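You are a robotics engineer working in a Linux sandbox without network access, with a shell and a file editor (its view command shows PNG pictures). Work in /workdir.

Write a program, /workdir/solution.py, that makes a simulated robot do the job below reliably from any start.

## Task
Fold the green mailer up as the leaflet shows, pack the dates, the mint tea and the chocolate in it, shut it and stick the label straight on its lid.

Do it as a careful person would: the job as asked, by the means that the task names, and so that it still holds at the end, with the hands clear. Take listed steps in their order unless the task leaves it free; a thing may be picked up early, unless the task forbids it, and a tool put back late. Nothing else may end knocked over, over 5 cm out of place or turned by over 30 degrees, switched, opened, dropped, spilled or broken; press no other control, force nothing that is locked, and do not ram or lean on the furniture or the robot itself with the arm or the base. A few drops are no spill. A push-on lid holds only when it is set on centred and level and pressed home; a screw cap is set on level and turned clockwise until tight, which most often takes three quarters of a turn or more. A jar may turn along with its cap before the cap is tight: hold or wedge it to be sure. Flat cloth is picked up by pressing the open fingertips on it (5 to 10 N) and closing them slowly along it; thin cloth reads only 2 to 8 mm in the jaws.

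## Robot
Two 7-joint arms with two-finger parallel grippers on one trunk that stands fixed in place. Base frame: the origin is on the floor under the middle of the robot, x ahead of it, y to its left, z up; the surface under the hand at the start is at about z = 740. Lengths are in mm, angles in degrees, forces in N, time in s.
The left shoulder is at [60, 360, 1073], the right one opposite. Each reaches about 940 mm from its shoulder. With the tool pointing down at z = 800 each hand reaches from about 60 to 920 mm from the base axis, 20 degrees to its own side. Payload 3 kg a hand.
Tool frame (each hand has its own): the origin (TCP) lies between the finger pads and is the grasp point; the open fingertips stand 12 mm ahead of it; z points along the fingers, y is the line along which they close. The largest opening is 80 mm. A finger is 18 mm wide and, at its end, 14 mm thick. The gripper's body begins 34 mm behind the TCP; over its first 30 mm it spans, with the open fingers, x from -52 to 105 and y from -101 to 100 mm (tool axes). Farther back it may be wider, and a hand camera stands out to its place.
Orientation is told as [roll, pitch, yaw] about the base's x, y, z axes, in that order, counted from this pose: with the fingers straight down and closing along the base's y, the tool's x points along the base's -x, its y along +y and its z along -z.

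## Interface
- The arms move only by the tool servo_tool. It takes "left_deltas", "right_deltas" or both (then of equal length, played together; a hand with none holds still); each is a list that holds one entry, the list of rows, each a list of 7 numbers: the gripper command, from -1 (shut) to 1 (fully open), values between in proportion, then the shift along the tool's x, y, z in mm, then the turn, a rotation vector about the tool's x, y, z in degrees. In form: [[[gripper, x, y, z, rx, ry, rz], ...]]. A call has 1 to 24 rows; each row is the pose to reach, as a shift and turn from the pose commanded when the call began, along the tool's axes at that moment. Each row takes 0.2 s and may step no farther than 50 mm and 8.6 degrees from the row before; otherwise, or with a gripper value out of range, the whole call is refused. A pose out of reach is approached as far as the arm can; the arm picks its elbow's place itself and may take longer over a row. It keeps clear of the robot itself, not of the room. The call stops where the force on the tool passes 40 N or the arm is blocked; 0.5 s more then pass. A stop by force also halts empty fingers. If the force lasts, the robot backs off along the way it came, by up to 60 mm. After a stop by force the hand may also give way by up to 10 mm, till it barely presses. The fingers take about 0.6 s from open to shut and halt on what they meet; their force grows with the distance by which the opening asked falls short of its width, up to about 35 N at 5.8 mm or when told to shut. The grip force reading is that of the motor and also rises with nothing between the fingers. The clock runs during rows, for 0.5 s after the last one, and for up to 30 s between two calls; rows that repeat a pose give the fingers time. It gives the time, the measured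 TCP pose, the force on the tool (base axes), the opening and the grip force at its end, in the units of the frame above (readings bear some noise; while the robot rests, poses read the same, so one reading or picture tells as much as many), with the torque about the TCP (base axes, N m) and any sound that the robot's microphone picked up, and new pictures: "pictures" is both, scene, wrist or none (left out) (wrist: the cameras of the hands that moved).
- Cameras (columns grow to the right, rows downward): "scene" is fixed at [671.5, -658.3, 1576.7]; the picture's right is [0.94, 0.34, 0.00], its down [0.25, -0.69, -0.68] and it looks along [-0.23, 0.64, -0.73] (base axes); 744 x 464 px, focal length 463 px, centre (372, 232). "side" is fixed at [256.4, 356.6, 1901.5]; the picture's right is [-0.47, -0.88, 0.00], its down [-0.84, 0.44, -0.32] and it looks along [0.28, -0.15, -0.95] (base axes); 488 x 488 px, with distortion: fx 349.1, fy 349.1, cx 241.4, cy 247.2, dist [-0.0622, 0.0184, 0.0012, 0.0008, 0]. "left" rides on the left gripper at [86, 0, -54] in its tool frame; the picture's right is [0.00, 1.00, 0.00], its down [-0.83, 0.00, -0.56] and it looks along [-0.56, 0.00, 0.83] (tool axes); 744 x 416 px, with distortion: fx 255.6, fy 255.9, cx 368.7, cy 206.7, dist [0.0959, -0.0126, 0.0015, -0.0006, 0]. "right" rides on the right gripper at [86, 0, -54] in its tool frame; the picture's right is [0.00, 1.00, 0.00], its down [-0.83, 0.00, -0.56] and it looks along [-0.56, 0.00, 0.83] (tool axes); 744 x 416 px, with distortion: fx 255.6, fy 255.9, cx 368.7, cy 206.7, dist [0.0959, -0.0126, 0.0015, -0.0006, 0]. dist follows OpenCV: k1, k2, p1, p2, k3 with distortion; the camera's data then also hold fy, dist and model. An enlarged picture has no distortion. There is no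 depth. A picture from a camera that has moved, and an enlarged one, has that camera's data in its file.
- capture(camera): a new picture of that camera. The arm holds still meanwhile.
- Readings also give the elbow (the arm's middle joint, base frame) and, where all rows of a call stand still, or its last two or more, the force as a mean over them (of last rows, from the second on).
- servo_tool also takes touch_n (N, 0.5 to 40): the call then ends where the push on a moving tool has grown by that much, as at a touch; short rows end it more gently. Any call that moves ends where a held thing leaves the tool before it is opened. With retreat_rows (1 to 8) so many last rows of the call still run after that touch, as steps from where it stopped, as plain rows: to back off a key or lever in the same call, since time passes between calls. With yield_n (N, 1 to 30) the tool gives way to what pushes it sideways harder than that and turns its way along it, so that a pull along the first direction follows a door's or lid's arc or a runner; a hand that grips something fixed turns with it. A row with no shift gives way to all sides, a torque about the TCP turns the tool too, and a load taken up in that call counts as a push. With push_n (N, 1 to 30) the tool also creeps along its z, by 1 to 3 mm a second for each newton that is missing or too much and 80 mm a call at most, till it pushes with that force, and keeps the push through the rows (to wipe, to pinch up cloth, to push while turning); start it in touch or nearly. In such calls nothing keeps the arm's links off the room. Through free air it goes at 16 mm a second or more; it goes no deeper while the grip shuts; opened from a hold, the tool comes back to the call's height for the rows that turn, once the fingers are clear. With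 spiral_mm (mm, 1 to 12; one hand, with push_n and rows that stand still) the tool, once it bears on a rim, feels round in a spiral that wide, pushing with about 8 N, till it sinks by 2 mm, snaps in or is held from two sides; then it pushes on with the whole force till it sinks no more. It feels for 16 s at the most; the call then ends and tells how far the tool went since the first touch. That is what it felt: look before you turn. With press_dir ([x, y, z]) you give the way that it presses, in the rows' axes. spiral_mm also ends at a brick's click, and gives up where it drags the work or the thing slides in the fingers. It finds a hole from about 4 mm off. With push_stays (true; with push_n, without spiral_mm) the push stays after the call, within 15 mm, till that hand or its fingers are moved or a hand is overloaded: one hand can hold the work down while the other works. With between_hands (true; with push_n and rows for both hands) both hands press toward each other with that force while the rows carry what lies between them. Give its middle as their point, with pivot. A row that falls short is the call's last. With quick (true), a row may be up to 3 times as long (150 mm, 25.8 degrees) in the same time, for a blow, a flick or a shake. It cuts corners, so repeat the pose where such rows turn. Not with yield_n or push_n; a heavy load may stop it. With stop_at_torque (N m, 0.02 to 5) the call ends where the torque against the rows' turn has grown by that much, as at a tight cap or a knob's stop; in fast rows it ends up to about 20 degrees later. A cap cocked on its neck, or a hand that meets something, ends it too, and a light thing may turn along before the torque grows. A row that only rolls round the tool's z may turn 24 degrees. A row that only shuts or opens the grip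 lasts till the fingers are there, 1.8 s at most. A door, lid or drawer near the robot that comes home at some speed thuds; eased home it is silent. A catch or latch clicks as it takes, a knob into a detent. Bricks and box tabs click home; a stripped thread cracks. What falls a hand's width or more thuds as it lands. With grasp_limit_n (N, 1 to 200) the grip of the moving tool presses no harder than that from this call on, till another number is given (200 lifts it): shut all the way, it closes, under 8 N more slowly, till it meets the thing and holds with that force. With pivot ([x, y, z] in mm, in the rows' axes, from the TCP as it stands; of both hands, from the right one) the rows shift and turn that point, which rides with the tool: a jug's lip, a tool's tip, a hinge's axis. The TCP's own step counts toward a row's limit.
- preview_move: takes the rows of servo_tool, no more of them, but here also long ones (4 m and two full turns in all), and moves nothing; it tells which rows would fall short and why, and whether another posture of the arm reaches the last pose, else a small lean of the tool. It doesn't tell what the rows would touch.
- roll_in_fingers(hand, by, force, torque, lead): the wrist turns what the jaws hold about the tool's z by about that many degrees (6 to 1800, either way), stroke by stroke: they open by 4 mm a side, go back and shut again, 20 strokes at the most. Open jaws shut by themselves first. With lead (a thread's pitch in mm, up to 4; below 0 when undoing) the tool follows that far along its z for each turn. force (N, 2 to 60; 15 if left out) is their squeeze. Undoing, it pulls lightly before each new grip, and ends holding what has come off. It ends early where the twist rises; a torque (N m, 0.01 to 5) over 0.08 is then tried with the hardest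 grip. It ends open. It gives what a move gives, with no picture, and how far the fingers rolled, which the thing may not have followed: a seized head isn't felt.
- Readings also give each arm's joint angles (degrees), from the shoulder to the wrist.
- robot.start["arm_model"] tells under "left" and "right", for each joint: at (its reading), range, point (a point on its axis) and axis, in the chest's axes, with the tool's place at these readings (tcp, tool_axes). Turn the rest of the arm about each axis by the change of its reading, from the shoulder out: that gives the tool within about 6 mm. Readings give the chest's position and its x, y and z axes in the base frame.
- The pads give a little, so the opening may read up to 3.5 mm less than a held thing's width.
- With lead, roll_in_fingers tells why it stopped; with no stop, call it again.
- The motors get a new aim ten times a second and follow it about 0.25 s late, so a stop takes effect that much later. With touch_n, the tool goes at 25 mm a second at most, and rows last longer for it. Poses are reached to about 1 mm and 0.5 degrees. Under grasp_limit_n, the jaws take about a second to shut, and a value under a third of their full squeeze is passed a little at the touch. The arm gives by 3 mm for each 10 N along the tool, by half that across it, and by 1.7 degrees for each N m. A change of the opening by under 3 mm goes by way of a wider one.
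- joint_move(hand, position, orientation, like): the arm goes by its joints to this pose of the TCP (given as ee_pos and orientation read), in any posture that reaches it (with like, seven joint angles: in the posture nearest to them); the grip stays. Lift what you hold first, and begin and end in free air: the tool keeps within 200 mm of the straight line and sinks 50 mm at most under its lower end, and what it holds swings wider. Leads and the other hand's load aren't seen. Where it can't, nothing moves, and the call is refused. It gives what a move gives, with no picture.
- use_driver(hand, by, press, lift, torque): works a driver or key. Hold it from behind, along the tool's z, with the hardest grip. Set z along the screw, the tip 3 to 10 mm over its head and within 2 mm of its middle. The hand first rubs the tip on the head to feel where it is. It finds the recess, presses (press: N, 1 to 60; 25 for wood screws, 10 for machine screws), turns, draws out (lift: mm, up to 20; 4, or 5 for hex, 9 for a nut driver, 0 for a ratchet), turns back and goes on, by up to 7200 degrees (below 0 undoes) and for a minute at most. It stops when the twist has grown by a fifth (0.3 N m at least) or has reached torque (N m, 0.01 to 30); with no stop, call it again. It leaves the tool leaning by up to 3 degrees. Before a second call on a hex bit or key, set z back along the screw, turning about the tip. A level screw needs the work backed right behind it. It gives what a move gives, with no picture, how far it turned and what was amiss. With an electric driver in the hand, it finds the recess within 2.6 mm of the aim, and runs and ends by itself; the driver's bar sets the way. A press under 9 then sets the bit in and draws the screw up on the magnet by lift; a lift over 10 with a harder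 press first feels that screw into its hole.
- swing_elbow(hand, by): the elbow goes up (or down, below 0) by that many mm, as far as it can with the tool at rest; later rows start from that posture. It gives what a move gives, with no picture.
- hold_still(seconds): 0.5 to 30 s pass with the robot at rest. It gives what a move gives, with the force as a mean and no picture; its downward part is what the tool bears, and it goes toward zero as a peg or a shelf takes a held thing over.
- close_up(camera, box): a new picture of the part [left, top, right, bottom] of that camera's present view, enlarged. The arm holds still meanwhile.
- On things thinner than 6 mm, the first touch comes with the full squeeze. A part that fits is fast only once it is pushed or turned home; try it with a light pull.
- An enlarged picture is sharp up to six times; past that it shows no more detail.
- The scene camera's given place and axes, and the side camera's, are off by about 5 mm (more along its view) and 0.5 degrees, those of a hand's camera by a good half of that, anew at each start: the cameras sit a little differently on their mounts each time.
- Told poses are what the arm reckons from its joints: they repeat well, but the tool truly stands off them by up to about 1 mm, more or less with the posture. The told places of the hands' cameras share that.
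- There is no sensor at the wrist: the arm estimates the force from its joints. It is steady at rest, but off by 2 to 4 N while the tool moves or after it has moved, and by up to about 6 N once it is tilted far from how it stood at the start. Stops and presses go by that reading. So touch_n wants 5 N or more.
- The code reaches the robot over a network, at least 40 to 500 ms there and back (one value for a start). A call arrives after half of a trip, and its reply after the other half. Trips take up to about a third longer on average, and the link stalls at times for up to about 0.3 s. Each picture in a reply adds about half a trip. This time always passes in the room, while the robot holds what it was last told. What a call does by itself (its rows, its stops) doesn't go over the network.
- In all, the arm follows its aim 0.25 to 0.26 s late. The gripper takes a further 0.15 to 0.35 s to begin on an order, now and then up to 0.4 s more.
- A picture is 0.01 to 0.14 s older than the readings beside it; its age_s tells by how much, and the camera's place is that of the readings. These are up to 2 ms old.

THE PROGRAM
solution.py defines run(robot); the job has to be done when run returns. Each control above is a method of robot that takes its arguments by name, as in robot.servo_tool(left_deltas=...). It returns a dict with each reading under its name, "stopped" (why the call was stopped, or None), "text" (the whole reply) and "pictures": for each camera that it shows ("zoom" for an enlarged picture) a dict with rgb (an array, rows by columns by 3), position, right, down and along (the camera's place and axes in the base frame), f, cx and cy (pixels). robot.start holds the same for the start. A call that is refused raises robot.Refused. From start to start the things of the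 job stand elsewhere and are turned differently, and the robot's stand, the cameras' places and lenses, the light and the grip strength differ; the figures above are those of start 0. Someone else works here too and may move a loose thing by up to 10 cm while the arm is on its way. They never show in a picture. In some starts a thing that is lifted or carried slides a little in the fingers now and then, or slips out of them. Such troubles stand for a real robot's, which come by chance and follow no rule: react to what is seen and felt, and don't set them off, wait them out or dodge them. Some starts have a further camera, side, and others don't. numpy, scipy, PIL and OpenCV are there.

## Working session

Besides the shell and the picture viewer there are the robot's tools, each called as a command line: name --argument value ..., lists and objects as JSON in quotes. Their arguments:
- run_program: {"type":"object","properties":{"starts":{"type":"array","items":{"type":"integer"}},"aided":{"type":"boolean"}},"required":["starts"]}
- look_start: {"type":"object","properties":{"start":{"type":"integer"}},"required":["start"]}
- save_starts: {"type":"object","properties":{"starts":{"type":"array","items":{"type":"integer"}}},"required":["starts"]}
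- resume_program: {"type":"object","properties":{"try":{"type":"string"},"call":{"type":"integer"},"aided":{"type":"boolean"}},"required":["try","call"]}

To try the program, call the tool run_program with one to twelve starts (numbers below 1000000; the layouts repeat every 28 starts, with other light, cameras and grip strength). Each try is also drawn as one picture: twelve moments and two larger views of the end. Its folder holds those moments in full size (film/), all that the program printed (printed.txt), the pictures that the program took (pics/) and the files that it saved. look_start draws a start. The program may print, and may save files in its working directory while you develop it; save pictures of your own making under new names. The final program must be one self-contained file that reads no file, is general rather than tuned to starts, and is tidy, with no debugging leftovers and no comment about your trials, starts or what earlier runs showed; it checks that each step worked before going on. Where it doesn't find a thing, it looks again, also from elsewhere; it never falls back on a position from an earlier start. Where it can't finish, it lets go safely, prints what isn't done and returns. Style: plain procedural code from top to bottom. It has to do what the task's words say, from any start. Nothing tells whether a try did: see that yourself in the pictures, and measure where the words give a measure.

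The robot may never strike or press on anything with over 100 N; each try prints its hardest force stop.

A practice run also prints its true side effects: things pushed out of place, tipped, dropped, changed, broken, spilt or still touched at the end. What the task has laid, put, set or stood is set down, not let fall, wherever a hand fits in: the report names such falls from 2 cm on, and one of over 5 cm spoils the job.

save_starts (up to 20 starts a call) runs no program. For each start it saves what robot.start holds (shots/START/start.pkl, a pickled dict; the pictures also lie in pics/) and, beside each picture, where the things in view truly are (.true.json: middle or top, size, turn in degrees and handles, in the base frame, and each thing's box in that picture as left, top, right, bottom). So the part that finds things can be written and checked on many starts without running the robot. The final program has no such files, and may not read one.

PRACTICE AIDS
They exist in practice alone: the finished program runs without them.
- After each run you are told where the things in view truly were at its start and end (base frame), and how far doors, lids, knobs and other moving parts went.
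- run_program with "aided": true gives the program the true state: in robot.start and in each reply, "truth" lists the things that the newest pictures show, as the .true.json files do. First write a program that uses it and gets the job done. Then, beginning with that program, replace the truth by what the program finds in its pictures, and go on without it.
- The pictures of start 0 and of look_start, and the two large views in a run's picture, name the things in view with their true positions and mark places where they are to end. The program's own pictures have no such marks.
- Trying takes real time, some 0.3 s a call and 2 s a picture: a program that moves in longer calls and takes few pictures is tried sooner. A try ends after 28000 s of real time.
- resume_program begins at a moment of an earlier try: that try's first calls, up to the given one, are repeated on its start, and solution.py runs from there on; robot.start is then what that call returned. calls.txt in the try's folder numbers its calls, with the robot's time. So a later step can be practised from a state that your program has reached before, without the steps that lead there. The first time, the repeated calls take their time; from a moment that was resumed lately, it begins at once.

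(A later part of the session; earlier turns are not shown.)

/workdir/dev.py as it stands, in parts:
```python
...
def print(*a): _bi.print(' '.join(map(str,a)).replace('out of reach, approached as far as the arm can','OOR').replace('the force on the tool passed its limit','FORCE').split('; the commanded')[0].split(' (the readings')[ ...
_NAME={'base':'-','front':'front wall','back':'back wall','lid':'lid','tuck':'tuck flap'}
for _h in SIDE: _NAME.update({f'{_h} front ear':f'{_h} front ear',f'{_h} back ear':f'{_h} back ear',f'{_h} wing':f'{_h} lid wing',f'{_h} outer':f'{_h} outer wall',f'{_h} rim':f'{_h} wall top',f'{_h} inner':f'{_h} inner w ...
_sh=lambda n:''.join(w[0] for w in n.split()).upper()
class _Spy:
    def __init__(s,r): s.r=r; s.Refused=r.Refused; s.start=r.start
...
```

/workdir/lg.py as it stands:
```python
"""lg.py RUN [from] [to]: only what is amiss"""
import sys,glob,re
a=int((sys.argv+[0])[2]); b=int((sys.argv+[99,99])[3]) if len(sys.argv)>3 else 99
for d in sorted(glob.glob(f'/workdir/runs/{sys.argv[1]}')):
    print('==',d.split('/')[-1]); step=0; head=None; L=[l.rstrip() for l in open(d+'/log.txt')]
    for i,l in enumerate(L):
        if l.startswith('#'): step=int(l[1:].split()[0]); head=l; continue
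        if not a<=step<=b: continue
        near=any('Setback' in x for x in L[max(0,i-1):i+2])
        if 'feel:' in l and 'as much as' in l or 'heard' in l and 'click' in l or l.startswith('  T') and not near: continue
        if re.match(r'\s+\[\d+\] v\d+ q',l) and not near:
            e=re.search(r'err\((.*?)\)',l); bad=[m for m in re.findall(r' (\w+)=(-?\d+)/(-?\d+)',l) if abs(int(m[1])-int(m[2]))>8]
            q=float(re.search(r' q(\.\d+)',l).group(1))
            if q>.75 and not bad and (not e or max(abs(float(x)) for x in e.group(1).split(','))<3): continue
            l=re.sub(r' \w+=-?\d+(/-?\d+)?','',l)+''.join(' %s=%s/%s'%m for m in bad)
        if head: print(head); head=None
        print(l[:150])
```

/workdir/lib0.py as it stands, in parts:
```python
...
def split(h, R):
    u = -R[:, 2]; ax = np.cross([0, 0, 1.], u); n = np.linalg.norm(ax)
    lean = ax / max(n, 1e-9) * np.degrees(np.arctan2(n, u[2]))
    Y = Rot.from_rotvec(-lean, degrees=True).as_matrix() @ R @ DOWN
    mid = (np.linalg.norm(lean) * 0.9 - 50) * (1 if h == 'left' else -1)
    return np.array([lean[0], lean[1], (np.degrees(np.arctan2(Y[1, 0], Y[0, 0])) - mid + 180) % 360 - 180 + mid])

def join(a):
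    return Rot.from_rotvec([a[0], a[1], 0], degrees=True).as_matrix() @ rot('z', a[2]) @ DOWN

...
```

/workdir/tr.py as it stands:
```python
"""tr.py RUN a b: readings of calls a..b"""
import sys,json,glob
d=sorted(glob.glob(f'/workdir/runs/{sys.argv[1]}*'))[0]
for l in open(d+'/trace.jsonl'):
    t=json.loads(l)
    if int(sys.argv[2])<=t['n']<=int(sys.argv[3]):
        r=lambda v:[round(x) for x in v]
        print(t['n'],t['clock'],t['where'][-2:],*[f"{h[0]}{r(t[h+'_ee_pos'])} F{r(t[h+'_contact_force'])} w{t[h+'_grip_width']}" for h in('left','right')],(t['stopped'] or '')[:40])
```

View /workdir/pics/a.png

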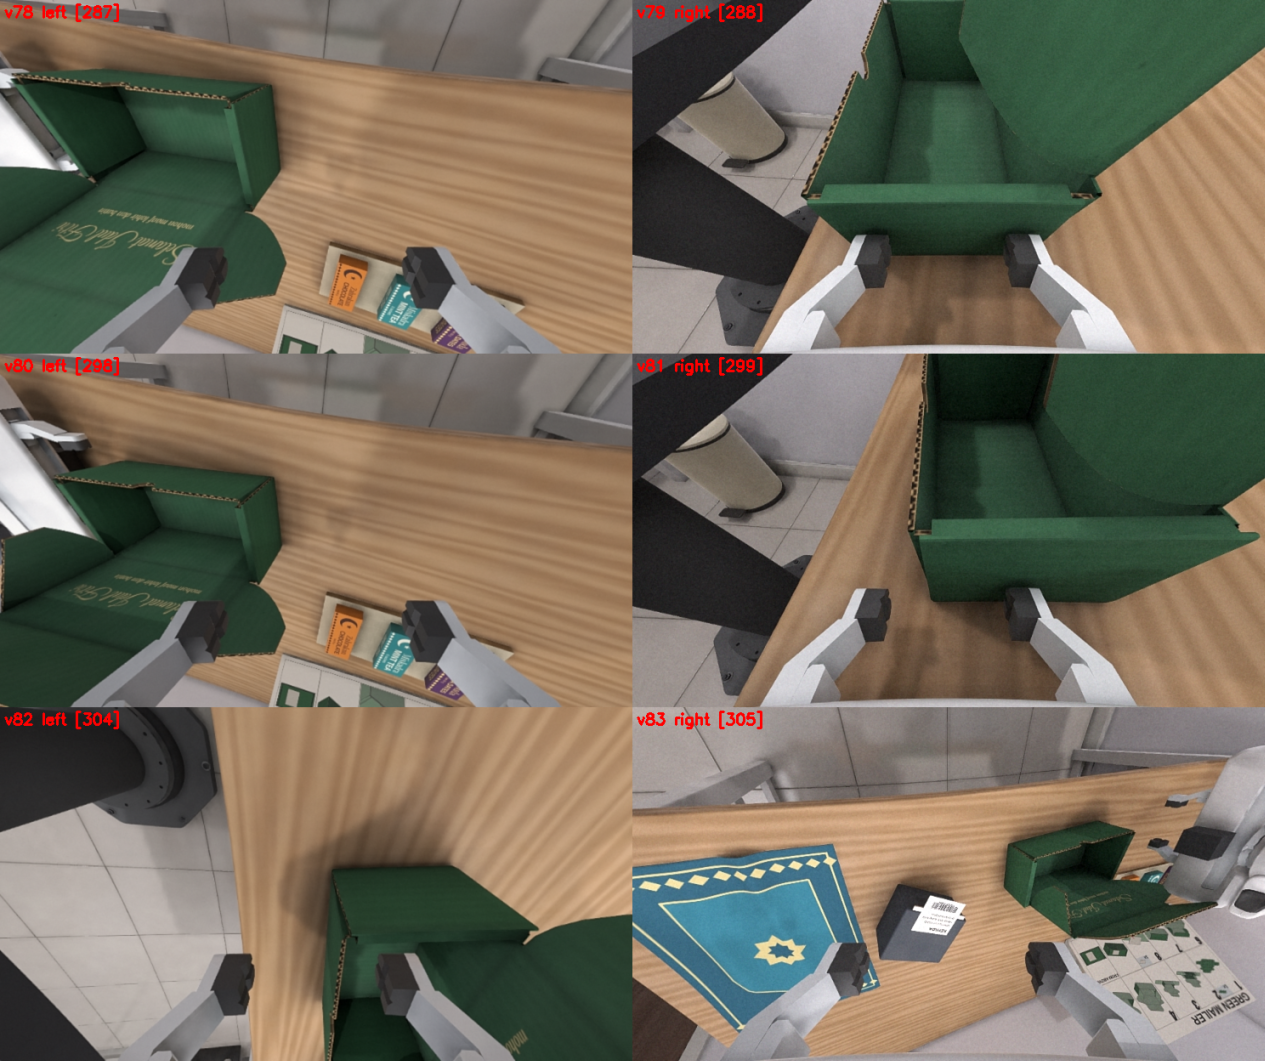

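```bash
cd /workdir; cat > x/hold.py <<'E'
import sys,json,glob,numpy as np
from scipy.spatial.transform import Rotation as R
for d in sorted(glob.glob('/workdir/runs/'+sys.argv[1])):
    T=[json.loads(l) for l in open(d+'/trace.jsonl')]; o=[]
    for i,t in enumerate(T[:-1]):
        w=' '.join(t['where'])
        if 'hold_side_wall' in w and 'press_on' in t['where'][-1]:
            j=i
            while 'keep_pushing' in ' '.join(T[j+1]['where']): j+=1
            def p(t,k):
                M=R.from_euler('xyz',t['right_orientation'],degrees=True).as_matrix()@np.diag([-1,1,-1]); q=np.array(t['right_ee_pos'])+M@[-8.8,0,9.5]-[k['x'],k['y'],k['z']]
                return R.from_euler('z',-k['yaw'],degrees=True).apply(q)[1:].round(1).tolist()
            o.append(f"s{t['step']} {p(t,t['known'])}>{p(T[j],t['known'])}>{p(T[j],T[j+1]['known'])[0]} Fy{T[j]['right_contact_force'][1]:.0f}")
    print(d.split('/')[-1],*o,sep=' | ')
E
python3 x/hold.py '07[357]*'; python3 lg.py '077*' | grep -v "^  label v\|v7 err\|^#0 \|held thing left\|raise_elbow" | cut -c1-200
```

```text
073_start1 | s13 [-104.9, 80.7]>[-104.1, 77.3]>-103.2 Fy-1 | s14 [-104.0, 80.0]>[-103.6, 77.1]>-103.1 Fy-0 | s20 [-105.0, 79.8]>[-105.1, 75.5]>-105.0 Fy-1
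073_start10 | s13 [-105.1, 79.6]>[-104.3, 74.8]>-104.4 Fy-2 | s20 [-104.9, 78.8]>[-104.3, 74.9]>-104.4 Fy-3
073_start11 | s13 [-105.1, 79.8]>[-105.1, 75.5]>-105.3 Fy-1 | s20 [-104.6, 80.4]>[-103.4, 77.0]>-103.4 Fy-1
073_start12 | s13 [-105.1, 79.4]>[-104.8, 74.3]>-104.8 Fy-1 | s20 [-104.9, 80.2]>[-104.6, 74.2]>-104.6 Fy-2
073_start13 | s13 [-104.9, 80.0]>[-105.1, 74.9]>-105.7 Fy-3 | s20 [-104.5, 80.0]>[-104.4, 76.8]>-104.3 Fy-1
073_start15 | s13 [-104.6, 80.1]>[-104.3, 74.9]>-104.5 Fy-6 | s20 [-104.6, 80.2]>[-104.9, 74.7]>-104.8 Fy-4
073_start16 | s13 [-104.9, 79.7]>[-105.3, 75.2]>-105.5 Fy-2 | s20 [-104.8, 79.9]>[-104.7, 75.0]>-104.6 Fy-2
073_start17 | s13 [-105.2, 80.2]>[-104.5, 74.7]>-104.8 Fy-4 | s20 [-104.7, 80.4]>[-104.7, 74.7]>-104.9 Fy-6
073_start19 | s13 [-104.6, 79.9]>[-104.2, 75.0]>-104.4 Fy-3 | s15 [-104.7, 80.0]>[-104.1, 74.7]>-104.3 Fy-5 | s20 [-105.2, 79.9]>[-104.8, 75.0]>-104.9 Fy-0
073_start4 | s13 [-105.4, 80.0]>[-105.8, 75.2]>-106.7 Fy-1 | s20 [-104.9, 80.1]>[-104.0, 76.8]>-103.8 Fy3
073_start7 | s13 [-104.6, 79.6]>[-105.0, 74.8]>-105.7 Fy-2 | s20 [-104.7, 80.5]>[-105.0, 74.9]>-105.2 Fy-4
073_start8 | s13 [-104.2, 79.2]>[-103.8, 76.4]>-103.7 Fy-2 | s20 [-104.6, 79.8]>[-105.1, 75.0]>-105.2 Fy-4
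075_start28 | s13 [-104.7, 79.2]>[-104.7, 75.0]>-104.8 Fy-0 | s20 [-104.8, 80.0]>[-104.8, 74.9]>-104.7 Fy-2
075_start29 | s13 [-104.3, 79.7]>[-104.2, 75.2]>-104.6 Fy-5 | s20 [-105.6, 80.5]>[-104.8, 75.5]>-104.9 Fy-2
075_start33 | s13 [-104.8, 79.9]>[-104.6, 74.8]>-104.8 Fy-2 | s20 [-104.8, 80.1]>[-104.8, 74.9]>-105.0 Fy-1
075_start41 | s13 [-105.3, 79.8]>[-104.8, 74.5]>-105.3 Fy-6 | s20 [-104.4, 79.6]>[-103.8, 76.2]>-103.9 Fy-4
075_start47
075_start49 | s13 [-105.0, 79.8]>[-105.1, 75.0]>-105.7 Fy-2 | s20 [-105.5, 79.7]>[-105.6, 75.0]>-105.8 Fy-3
075_start50 | s13 [-104.5, 80.0]>[-104.6, 75.2]>-105.2 Fy-1 | s20 [-105.1, 80.2]>[-104.9, 75.3]>-105.0 Fy-2
075_start51 | s13 [-105.0, 80.0]>[-104.7, 74.2]>-105.1 Fy3 | s20 [-104.8, 79.6]>[-105.1, 74.3]>-105.2 Fy2
075_start52
075_start53 | s13 [-105.2, 79.9]>[-104.4, 76.5]>-104.3 Fy-2 | s20 [-105.8, 79.9]>[-105.9, 75.0]>-106.1 Fy-3
075_start54 | s13 [-105.2, 79.2]>[-104.5, 75.1]>-104.6 Fy-0 | s20 [-104.9, 79.9]>[-104.5, 75.1]>-104.5 Fy-0
075_start55 | s13 [-105.0, 80.1]>[-104.7, 75.1]>-104.9 Fy-2 | s20 [-105.3, 80.2]>[-104.8, 74.8]>-105.0 Fy-3
077_start210539 | s14 [-105.3, 80.4]>[-105.1, 75.3]>-105.2 Fy1 | s18 [-105.0, 79.6]>[-104.6, 75.3]>-104.6 Fy-0 | s19 [-104.9, 80.1]>[-105.0, 75.4]>-104.9 Fy1 | s21 [-104.1, 80.4]>[-102.6, 77.0]>-102.4 Fy0
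077_start290616 | s14 [-105.3, 79.6]>[-104.3, 75.2]>-104.4 Fy-3 | s19 [-103.9, 80.5]>[-103.6, 75.1]>-104.2 Fy-4 | s21 [-104.5, 80.2]>[-104.1, 75.2]>-104.4 Fy-2
077_start455264 | s14 [-105.5, 79.8]>[-105.1, 33.7]>-111.7 Fy-1 | s15 [-106.1, 79.6]>[-105.5, 33.0]>-111.8 Fy-1
077_start459806 | s14 [-104.4, 79.4]>[-103.1, 76.8]>-102.8 Fy0 | s21 [-104.0, 80.0]>[-102.9, 76.5]>-102.7 Fy1
077_start471522 | s14 [-105.8, 80.6]>[-105.2, 75.1]>-105.3 Fy-1 | s21 [-104.3, 80.6]>[-104.3, 74.8]>-104.2 Fy-3
077_start56009 | s14 [-105.1, 79.4]>[-104.2, 74.8]>-104.4 Fy-3 | s21 [-104.3, 79.9]>[-104.7, 75.0]>-104.6 Fy-1
077_start660691 | s14 [-105.3, 79.9]>[-105.3, 75.2]>-105.6 Fy1 | s21 [-105.0, 79.7]>[-105.7, 75.2]>-105.7 Fy-2
077_start685028 | s14 [-104.6, 79.9]>[-104.0, 75.3]>-104.1 Fy0 | s18 [-104.6, 80.5]>[-104.4, 75.1]>-104.4 Fy-0 | s19 [-105.6, 79.6]>[-104.7, 75.2]>-104.8 Fy-1 | s19 [-105.2, 79.6]>[-105.0, 75.4]>-104.9 Fy-0 | s21 [-105.0, 80.0]>[-104.8, 75.1]>-104.8 Fy-2
077_start857234 | s14 [-106.2, 78.6]>[-105.4, 75.0]>-105.5 Fy-3 | s21 [-105.2, 79.4]>[-103.9, 75.1]>-104.1 Fy-4
077_start863530 | s14 [-105.7, 80.0]>[-105.4, 75.2]>-105.2 Fy-0 | s19 [-104.6, 80.8]>[-104.3, 75.2]>-104.3 Fy-1 | s21 [-105.3, 80.2]>[-104.5, 75.2]>-104.5 Fy-3
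077_start975414 | s14 [-105.0, 80.7]>[-105.1, 75.2]>-105.6 Fy-2 | s19 [-104.6, 79.9]>[-104.1, 76.6]>-103.9 Fy-1 | s21 [-105.0, 79.8]>[-105.2, 75.0]>-105.0 Fy-1
077_start97964 | s14 [-104.7, 79.7]>[-104.9, 75.0]>-105.1 Fy-4 | s21 [-105.1, 80.3]>[-104.4, 74.8]>-104.4 Fy-4
== 077_start210539
#10 [176] t=427 folding the right ears
#12 [237] t=578 folding the right wing
#14 [256] t=627 folding the tuck flap
#18 [334] t=825 packing the mint tea
  [351] v94 q.97(461) (451,60,-0)
#19 [379] t=928 packing the chocolate
  [396] v107 q.97(463) (451,59,-0)
#21 [430] t=1044 shutting the lid
#22 [463] t=1129 sticking the label on
#23 [487] t=1192 pressing the label down
  [525] v137 q.69(91 L)>.69(91 L) (453,59,1)
The label lies 1.2 degrees off square.
The mailer is folded, packed, shut and labelled.
END t= 1245.3
== 077_start290616
#7 [137] t=310 folding the left ears
#11 [238] t=544 rolling the right wall in
#19 [380] t=879 packing the chocolate
  heard[389] ['pack:1357'] thud
  [397] v111 q.97(452) (526,26,-1)
#22 [465] t=1070 sticking the label on
#23 [488] t=1130 pressing the label down
The label lies 1.5 degrees off square.
The mailer is folded, packed, shut and labelled.
END t= 1180.9
== 077_start455264
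#11 [211] t=456 rolling the right wall in
#15 [299] t=642 folding the left wing
  [311] v87 q.76(161 L T RW) (593,-181,8)
Setback in folding the left wing: the mailer does not stay put
  [319] v89 q.85(287 T)>.91(333) (591,-183,8)
  ![354] ['fold_wing:1207'] stopped in row 6 (left hand): FORCE at 49 N
Setback in folding the left wing: stopped in row 6 (left hand): FORCE at 49 N
  [362] v101 q.86(261 LW)>.92(303) (504,18,18)
  [366] v103 q.23(-177 B F L T)>.76(187 T LW) (485,-58,9)
  [372] v107 q.41(-60 B F LW LO)>.77(200 T LW) (535,-129,26)
Setback in folding the left wing: the mailer does not stay put
  [380] v109 q.63(94 L T RW)>.70(161 L T LW RW)>.82(271 T) (535,-130,26)
  [384] v111 q.59(55 B LW LO)>.49(-4 B F LW LO) (583,-157,34)
  [387] v113 q.65(108 T LW LO RW)>.62(90 T LW LO RW) (628,-187,20)
  [390] v115 q.78(163 L RW RO) (673,-172,-4)
Setback in folding the left wing: the mailer does not stay put
Not done: folding the left wing; opening the lid w
END t= 827.5
== 077_start459806
#11 [208] t=514 rolling the right wall in
#15 [276] t=686 folding the left wing
#20 [353] t=892 changing hands
#21 [362] t=912 shutting the lid
#22 [393] t=994 sticking the label on
#23 [417] t=1060 pressing the label down
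  ![427] ['press_label:1488'] stopped in row 4 (left hand): FORCE at 40 N
Setback in pressing the label down: stopped in row 4 (left hand): FORCE at 40 N
  [436] v117 q.90(286) (455,136,-6)
  [473] v123 q.68(85 L)>.68(85 L) (455,136,-6)
The label lies 1.6 degrees off square.
The mailer is folded, packed, shut and labelled.
END t= 1140.6
== 077_start471522
#11 [227] t=554 rolling the right wall in
#22 [424] t=1057 sticking the label on
#23 [448] t=1120 pressing the label down
  [491] v127 q.75(137 L) (534,27,-1)
The label lies 0.3 degrees off square.
The mailer is folded, packed, shut and labelled.
END t= 1180.4
== 077_start56009
#7 [105] t=243 folding the left ears
#11 [209] t=476 rolling the right wall in
  ![227] ['roll_side_wall:1167', 'curl_side_flap:1121'] stopped in row 14 (left hand): FORCE at 40 N
#14 [259] t=596 folding the tuck flap
#21 [379] t=872 shutting the lid
#22 [412] t=952 sticking the label on
#23 [436] t=1012 pressing the label down
The label lies 2.7 degrees off square.
The mailer is folded, packed, shut and labelled.
END t= 1060.2
== 077_start660691
#8 [150] t=332 rolling the left wall in
  ![177] ['roll_side_wall:1170', 'latch_side_wall:1141'] stopped in row 4 (right hand): FORCE at 40 N
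#22 [421] t=958 sticking the label on
#23 [445] t=1017 pressing the label down
  ![476] ['press_label:1488'] stopped in row 4 (left hand): FORCE at 40 N
Setback in pressing the label down: stopped in row 4 (left hand): FORCE at 40 N
  [485] v127 q.96(311) (496,-9,8)
The label lies 0.4 degrees off square.
The mailer is folded, packed, shut and labelled.
END t= 1115.2
== 077_start685028
#2 [32] t=70 raising the back wall
#12 [253] t=616 folding the right wing
#13 [264] t=650 changing hands
#18 [348] t=855 packing the mint tea
#19 [393] t=951 packing the chocolate
  [410] v113 q.98(409) (428,13,5)
  chocolate v118 NONE None
  [439] v123 q.98(417) (428,11,5)
#22 [503] t=1208 sticking the label on
#23 [527] t=1270 pressing the label down
The label lies 1.1 degrees off square.
The mailer is folded, packed, shut and labelled.
END t= 1327.5
== 077_start857234
#12 [235] t=587 folding the right wing
#21 [373] t=938 shutting the lid
  [404] v110 q.70(226 B L)>.70(226 B L) (541,-43,-3)
#22 [404] t=1021 sticking the label on
#23 [429] t=1088 pressing the label down
  [471] v121 q.72(111 L)>.72(111 L) (542,-44,-3)
The label lies 2.2 degrees off square.
The mailer is folded, packed, shut and labelled.
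END t= 1147.4
== 077_start863530
#7 [121] t=302 folding the left ears
#19 [363] t=922 packing the chocolate
  [379] v106 q.96(451) (483,25,-0)
#21 [414] t=1040 shutting the lid
#22 [446] t=1126 sticking the label on
#23 [470] t=1192 pressing the label down
  [510] v136 q.69(85 L)>.69(85 L) (484,23,0)
The label lies 0.6 degrees off square.
The mailer is folded, packed, shut and labelled.
END t= 1250.1
== 077_start975414
#11 [207] t=462 rolling the right wall in
#19 [347] t=786 packing the chocolate
  heard[355] ['take_good:1337'] thud
#21 [398] t=887 shutting the lid
#22 [429] t=963 sticking the label on
#23 [453] t=1020 pressing the label down
The label lies 0.6 degrees off square.
The mailer is folded, packed, shut and labelled.
END t= 1064.4
== 077_start97964
#11 [240] t=574 rolling the right wall in
#12 [270] t=646 folding the right wing
#22 [439] t=1066 sticking the label on
#23 [464] t=1129 pressing the label down
  [506] v135 q.68(82 L)>.68(82 L) (523,26,-0)
The label lies 1.9 degrees off square.
The mailer is folded, packed, shut and labelled.
END t= 1184.8
```

```bash
cd /workdir; for s in 210539 290616 685028 863530 975414; do echo == $s; sed -n '/^#17/,/^#20/p' runs/077_start$s/log.txt | cut -c1-200; done
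```

```text
== 210539
#17 [315] t=778 packing the dates
  ![322] ['pack:1355', 'take_good:1329', 'feel:222'] stopped in row 14 (left hand): the force on the tool changed by as much as was asked
  [328] v89 q.85(165) (454,64,-0)
#18 [334] t=825 packing the mint tea
  ![341] ['pack:1355', 'take_good:1329', 'feel:222'] stopped in row 15 (left hand): the force on the tool changed by as much as was asked
  ![343] ['pack:1355', 'take_good:1337'] stopped in row 10 (left hand): the held thing left the tool
Setback in packing the mint tea: stopped in row 10 (left hand): the held thing left the tool
  [351] v94 q.97(461) (451,60,-0)
  [354] v96 q.96(371) (451,61,-0)
  [360] v98 q.97(331) (451,61,0)
  ![367] ['pack:1355', 'take_good:1329', 'feel:222'] stopped in row 15 (left hand): the force on the tool changed by as much as was asked
  [373] v102 q.84(160) (453,61,0)
#19 [379] t=928 packing the chocolate
  ![386] ['pack:1355', 'take_good:1329', 'feel:222'] stopped in row 15 (left hand): the force on the tool changed by as much as was asked
  ![388] ['pack:1355', 'take_good:1337'] stopped in row 11 (left hand): the held thing left the tool
Setback in packing the chocolate: stopped in row 11 (left hand): the held thing left the tool
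  [396] v107 q.97(463) (451,59,-0)
  [399] v109 q.96(370) (451,59,-0)
  [405] v111 q.97(328) (451,59,0)
  ![411] ['pack:1355', 'take_good:1329', 'feel:222'] stopped in row 15 (left hand): the force on the tool changed by as much as was asked
  [417] v115 q.85(163) (453,60,0)
#20 [423] t=1027 changing hands
== 290616
#17 [343] t=796 packing the dates
  ![350] ['pack:1355', 'take_good:1329', 'feel:222'] stopped in row 14 (left hand): the force on the tool changed by as much as was asked
  [356] v101 q.86(174) (528,28,-1)
#18 [362] t=839 packing the mint tea
  ![368] ['pack:1355', 'take_good:1329', 'feel:222'] stopped in row 14 (left hand): the force on the tool changed by as much as was asked
  [374] v106 q.85(166) (528,29,-1)
#19 [380] t=879 packing the chocolate
  ![386] ['pack:1355', 'take_good:1329', 'feel:222'] stopped in row 15 (left hand): the force on the tool changed by as much as was asked
  ![389] ['pack:1357'] stopped in row 12 (left hand): the held thing left the tool
  heard[389] ['pack:1357'] thud
Setback in packing the chocolate: stopped in row 12 (left hand): the held thing left the tool
  [397] v111 q.97(452) (526,26,-1)
  [400] v113 q.96(349) (526,25,-1)
  [407] v115 q.97(323) (526,26,-1)
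  ![416] ['pack:1355', 'take_good:1329', 'feel:222'] stopped in row 14 (left hand): the force on the tool changed by as much as was asked
  [422] v120 q.87(175) (527,27,-1)
#20 [428] t=978 changing hands
== 685028
#17 [330] t=813 packing the dates
  ![336] ['pack:1355', 'take_good:1329', 'feel:222'] stopped in row 13 (left hand): the force on the tool changed by as much as was asked
  [342] v95 q.88(184) (429,20,5)
#18 [348] t=855 packing the mint tea
  ![354] ['pack:1355', 'take_good:1329', 'feel:222'] stopped in row 13 (left hand): the force on the tool changed by as much as was asked
  ![356] ['pack:1355', 'take_good:1337'] stopped in row 8 (left hand): the held thing left the tool
Setback in packing the mint tea: stopped in row 8 (left hand): the held thing left the tool
  ![361] ['clear_away:1639', 'clear_away:1535', 'let_go:785', 'park:766', 'raise_elbow:253'] ['left hand OOR: row 1']
  [366] v100 q.97(410) (427,15,5)
  [369] v102 q.98(346) (428,15,5)
  [375] v104 q.98(304) (428,15,5)
  ![381] ['pack:1355', 'take_good:1329', 'feel:222'] stopped in row 13 (left hand): the force on the tool changed by as much as was asked
  [387] v108 q.86(174) (429,17,5)
#19 [393] t=951 packing the chocolate
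  ![399] ['pack:1355', 'take_good:1329', 'feel:222'] stopped in row 15 (left hand): the force on the tool changed by as much as was asked
  ![402] ['pack:1357'] stopped in row 15 (left hand): the held thing left the tool
Setback in packing the chocolate: stopped in row 15 (left hand): the held thing left the tool
  [410] v113 q.98(409) (428,13,5)
  [413] v115 q.97(347) (428,13,5)
  [419] v117 q.98(308) (428,13,5)
  chocolate v118 NONE None
  ![429] ['pack:1355', 'take_good:1329', 'feel:222'] stopped in row 14 (left hand): the force on the tool changed by as much as was asked
  ![431] ['pack:1355', 'take_good:1337'] stopped in row 11 (left hand): the held thing left the tool
Setback in packing the chocolate: stopped in row 11 (left hand): the held thing left the tool
  [439] v123 q.98(417) (428,11,5)
  [442] v125 q.97(346) (429,11,5)
  [448] v127 q.97(307) (429,11,5)
  ![454] ['pack:1355', 'take_good:1329', 'feel:222'] stopped in row 15 (left hand): the force on the tool changed by as much as was asked
  [460] v131 q.87(178) (430,13,5)
#20 [466] t=1112 changing hands
== 863530
#17 [325] t=830 packing the dates
  ![331] ['pack:1355', 'take_good:1329', 'feel:222'] stopped in row 14 (left hand): the force on the tool changed by as much as was asked
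  [337] v95 q.84(164) (485,28,-1)
#18 [343] t=875 packing the mint tea
  ![351] ['pack:1355', 'take_good:1329', 'feel:222'] stopped in row 15 (left hand): the force on the tool changed by as much as was asked
  [357] v101 q.83(157) (485,29,-0)
#19 [363] t=922 packing the chocolate
  ![369] ['pack:1355', 'take_good:1329', 'feel:222'] stopped in row 15 (left hand): the force on the tool changed by as much as was asked
  ![371] ['pack:1355', 'take_good:1337'] stopped in row 11 (left hand): the held thing left the tool
Setback in packing the chocolate: stopped in row 11 (left hand): the held thing left the tool
  [379] v106 q.96(451) (483,25,-0)
  [382] v108 q.97(373) (483,24,-0)
  [389] v110 q.97(332) (483,24,-0)
  ![395] ['pack:1355', 'take_good:1329', 'feel:222'] stopped in row 14 (left hand): the force on the tool changed by as much as was asked
  [401] v114 q.82(150) (484,26,0)
#20 [407] t=1023 changing hands
== 975414
#17 [311] t=709 packing the dates
  ![317] ['pack:1355', 'take_good:1329', 'feel:222'] stopped in row 14 (left hand): the force on the tool changed by as much as was asked
  [323] v89 q.86(171) (394,-0,10)
#18 [329] t=748 packing the mint tea
  ![335] ['pack:1355', 'take_good:1329', 'feel:222'] stopped in row 15 (left hand): the force on the tool changed by as much as was asked
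  [341] v94 q.85(170) (394,0,10)
#19 [347] t=786 packing the chocolate
  ![353] ['pack:1355', 'take_good:1329', 'feel:222'] stopped in row 14 (left hand): the force on the tool changed by as much as was asked
  ![355] ['pack:1355', 'take_good:1337'] stopped in row 11 (left hand): the held thing left the tool
  heard[355] ['take_good:1337'] thud
Setback in packing the chocolate: stopped in row 11 (left hand): the held thing left the tool
  ![360] ['clear_away:1639', 'clear_away:1535', 'let_go:785', 'park:766', 'raise_elbow:253'] ['left hand OOR: row 1']
  [364] v99 q.95(258) (392,-3,10)
  [367] v101 q.94(269) (393,-3,10)
  [373] v103 q.95(233) (393,-3,10)
  ![379] ['pack:1355', 'take_good:1329', 'feel:222'] stopped in row 14 (left hand): the force on the tool changed by as much as was asked
  [385] v107 q.83(157) (393,-2,10)
#20 [391] t=872 changing hands
```

```bash
cd /workdir; grep -l "Setback in packing" runs/07[0-6]*/log.txt; diff <(sed -n '/^GRIP_INSET/,/^def shut_lid/p' runs/075_start28/solution.py) <(sed -n '/^GRIP_INSET/,/^def shut_lid/p' runs/077_start975414/solution.py); for s in 210539 290616 685028 863530 975414; do echo == $s; cat runs/077_start$s/printed.txt | tail -5; done; python3 tr.py 077_start210539 338 346; python3 tr.py 077_start210539 364 378;  python3 tr.py 077_start290616 385 392; python3 tr.py 077_start685028 398 404; grep -n "^3[45][0-9]" runs/077_start210539/calls.txt | head -30
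```

```text
runs/070_start20/log.txt
runs/072_start0/log.txt
runs/072_start1/log.txt
== 210539
== 290616
== 685028
== 863530
== 975414
338 836.0 ['take_good:1317', 'over_good:1291'] l[526, 406, 816] F[-1, 0, -1] w80.0 r[453, -49, 826] F[-2, 4, 24] w58.0 
340 838.8 ['pack:1355', 'take_good:1328'] l[520, 392, 784] F[-1, 0, -2] w58.0 r[453, -49, 826] F[-2, 3, 24] w58.0 
341 842.5 ['take_good:1329', 'feel:222'] l[520, 391, 762] F[-1, 0, -2] w58.0 r[453, -49, 827] F[-1, 4, 23] w58.0 stopped in row 15 (left hand): the force
342 847.1 ['pack:1355', 'take_good:1334'] l[520, 391, 764] F[-1, 0, -2] w44.2 r[453, -49, 826] F[-1, 4, 27] w58.0 
343 849.8 ['pack:1355', 'take_good:1337'] l[520, 391, 870] F[0, -1, -1] w34.2 r[453, -49, 827] F[0, 1, 27] w58.0 stopped in row 10 (left hand): the held 
344 851.4 ['pack:1355', 'take_good:1337'] l[520, 392, 833] F[-1, 0, -2] w10.2 r[453, -49, 827] F[-3, 3, 26] w58.0 
345 853.0 ['clear_away:1535', 'let_go:779'] l[520, 392, 833] F[-1, -1, -2] w22.0 r[453, -49, 826] F[-2, 2, 26] w58.0 
346 856.0 ['clear_away:1535', 'let_go:784'] l[517, 383, 943] F[-1, 1, -2] w22.0 r[453, -49, 827] F[-1, 4, 24] w58.0 
364 894.6 ['take_good:1317', 'over_good:1291'] l[534, 426, 816] F[-1, 0, -3] w80.0 r[452, -50, 826] F[-3, 2, 25] w58.0 
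366 897.3 ['pack:1355', 'take_good:1328'] l[540, 438, 786] F[0, 0, -3] w58.0 r[452, -50, 826] F[-2, 4, 24] w58.0 
367 901.1 ['take_good:1329', 'feel:222'] l[540, 439, 763] F[0, 0, -2] w58.0 r[452, -50, 826] F[-2, 2, 26] w58.0 stopped in row 15 (left hand): the force
368 905.4 ['pack:1355', 'take_good:1334'] l[539, 438, 764] F[1, 1, -3] w44.2 r[452, -50, 826] F[-2, 2, 24] w58.0 
369 908.4 ['pack:1355', 'take_good:1337'] l[540, 438, 887] F[0, -1, -2] w44.2 r[452, -50, 826] F[-1, 4, 25] w58.0 
370 911.6 ['pack:1357'] l[441, 230, 888] F[0, 0, -3] w44.2 r[453, -50, 826] F[-4, 2, 25] w58.0 
371 914.6 ['pack:1358', 'approach:792'] l[454, 100, 888] F[-1, 0, -3] w44.2 r[453, -50, 826] F[-3, 3, 25] w58.0 
374 917.2 ['pack:1360'] l[455, 100, 852] F[-1, 1, -1] w44.2 r[453, -50, 826] F[-2, 3, 25] w58.0 
375 920.6 ['pack:1361'] l[456, 100, 789] F[0, 0, 0] w44.2 r[453, -50, 826] F[-2, 5, 26] w58.0 
376 922.8 ['pack:1364'] l[456, 100, 789] F[0, 0, -1] w53.2 r[453, -50, 826] F[-3, 4, 25] w58.0 
377 925.2 ['pack:1365'] l[456, 100, 853] F[0, 0, -3] w53.2 r[453, -50, 826] F[-3, 5, 24] w58.0 
378 928.0 ['pack:1366'] l[448, 59, 942] F[-1, -1, -3] w80.0 r[453, -50, 826] F[-3, 2, 27] w58.0 
385 889.3 ['pack:1355', 'take_good:1328'] l[714, 409, 784] F[2, 0, 2] w54.0 r[526, -83, 826] F[4, -2, 25] w57.8 
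386 893.0 ['take_good:1329', 'feel:222'] l[714, 409, 762] F[2, 0, 2] w54.0 r[526, -84, 826] F[2, 0, 23] w57.8 stopped in row 15 (left hand): the force
387 896.7 ['pack:1355', 'take_good:1334'] l[714, 408, 765] F[2, 0, 2] w41.8 r[526, -84, 826] F[2, -1, 24] w57.8 
388 899.6 ['pack:1355', 'take_good:1337'] l[714, 408, 887] F[1, 1, -1] w41.8 r[526, -84, 826] F[-1, -2, 23] w57.8 
389 902.7 ['pack:1357'] l[543, 222, 888] F[3, -1, 2] w25.8 r[526, -85, 826] F[-2, -1, 27] w57.8 stopped in row 12 (left hand): the held 
390 904.1 ['pack:1357'] l[570, 254, 886] F[2, -1, 2] w0.0 r[526, -84, 826] F[1, -2, 24] w57.8 
391 905.8 ['clear_away:1535', 'let_go:779'] l[570, 254, 887] F[2, 0, 2] w12.0 r[526, -84, 826] F[0, -1, 26] w57.8 
392 908.7 ['clear_away:1535', 'let_go:784'] l[569, 253, 996] F[2, 0, 2] w12.0 r[526, -84, 826] F[-1, -3, 25] w57.8 
398 962.6 ['pack:1355', 'take_good:1328'] l[505, 565, 785] F[1, -1, 2] w54.0 r[438, -95, 826] F[1, 1, 25] w57.9 
399 966.4 ['take_good:1329', 'feel:222'] l[506, 564, 762] F[0, -1, 2] w54.0 r[438, -95, 826] F[0, 0, 25] w57.9 stopped in row 15 (left hand): the force
400 970.1 ['pack:1355', 'take_good:1334'] l[505, 565, 765] F[-1, 0, 0] w41.9 r[438, -95, 826] F[0, 0, 25] w57.9 
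401 973.1 ['pack:1355', 'take_good:1337'] l[504, 565, 887] F[0, -1, 1] w41.9 r[438, -95, 826] F[-1, -1, 26] w57.9 
402 976.9 ['pack:1357'] l[420, 243, 887] F[-1, -1, 2] w27.4 r[438, -95, 826] F[0, 1, 25] w57.9 stopped in row 15 (left hand): the held 
403 978.5 ['pack:1357'] l[429, 281, 887] F[-1, -1, 1] w0.0 r[438, -95, 826] F[0, -1, 25] w57.9 
404 980.3 ['clear_away:1535', 'let_go:779'] l[429, 281, 887] F[0, -1, 2] w12.0 r[438, -95, 826] F[1, 1, 25] w57.9 
340:340 838.8 s servo_tool
341:341 842.5 s servo_tool
342:342 847.1 s servo_tool
343:343 849.8 s servo_tool
344:344 851.4 s servo_tool
345:345 853.0 s servo_tool
346:346 856.0 s servo_tool
347:347 859.4 s servo_tool
348:348 862.4 s servo_tool
349:349 866.4 s servo_tool
350:350 866.7 s capture
351:351 867.2 s capture
352:352 872.9 s servo_tool
353:353 873.2 s capture
354:354 873.7 s capture
355:355 876.1 s servo_tool
356:356 877.7 s servo_tool
357:357 879.3 s servo_tool
358:358 881.1 s servo_tool
359:359 881.4 s capture
```

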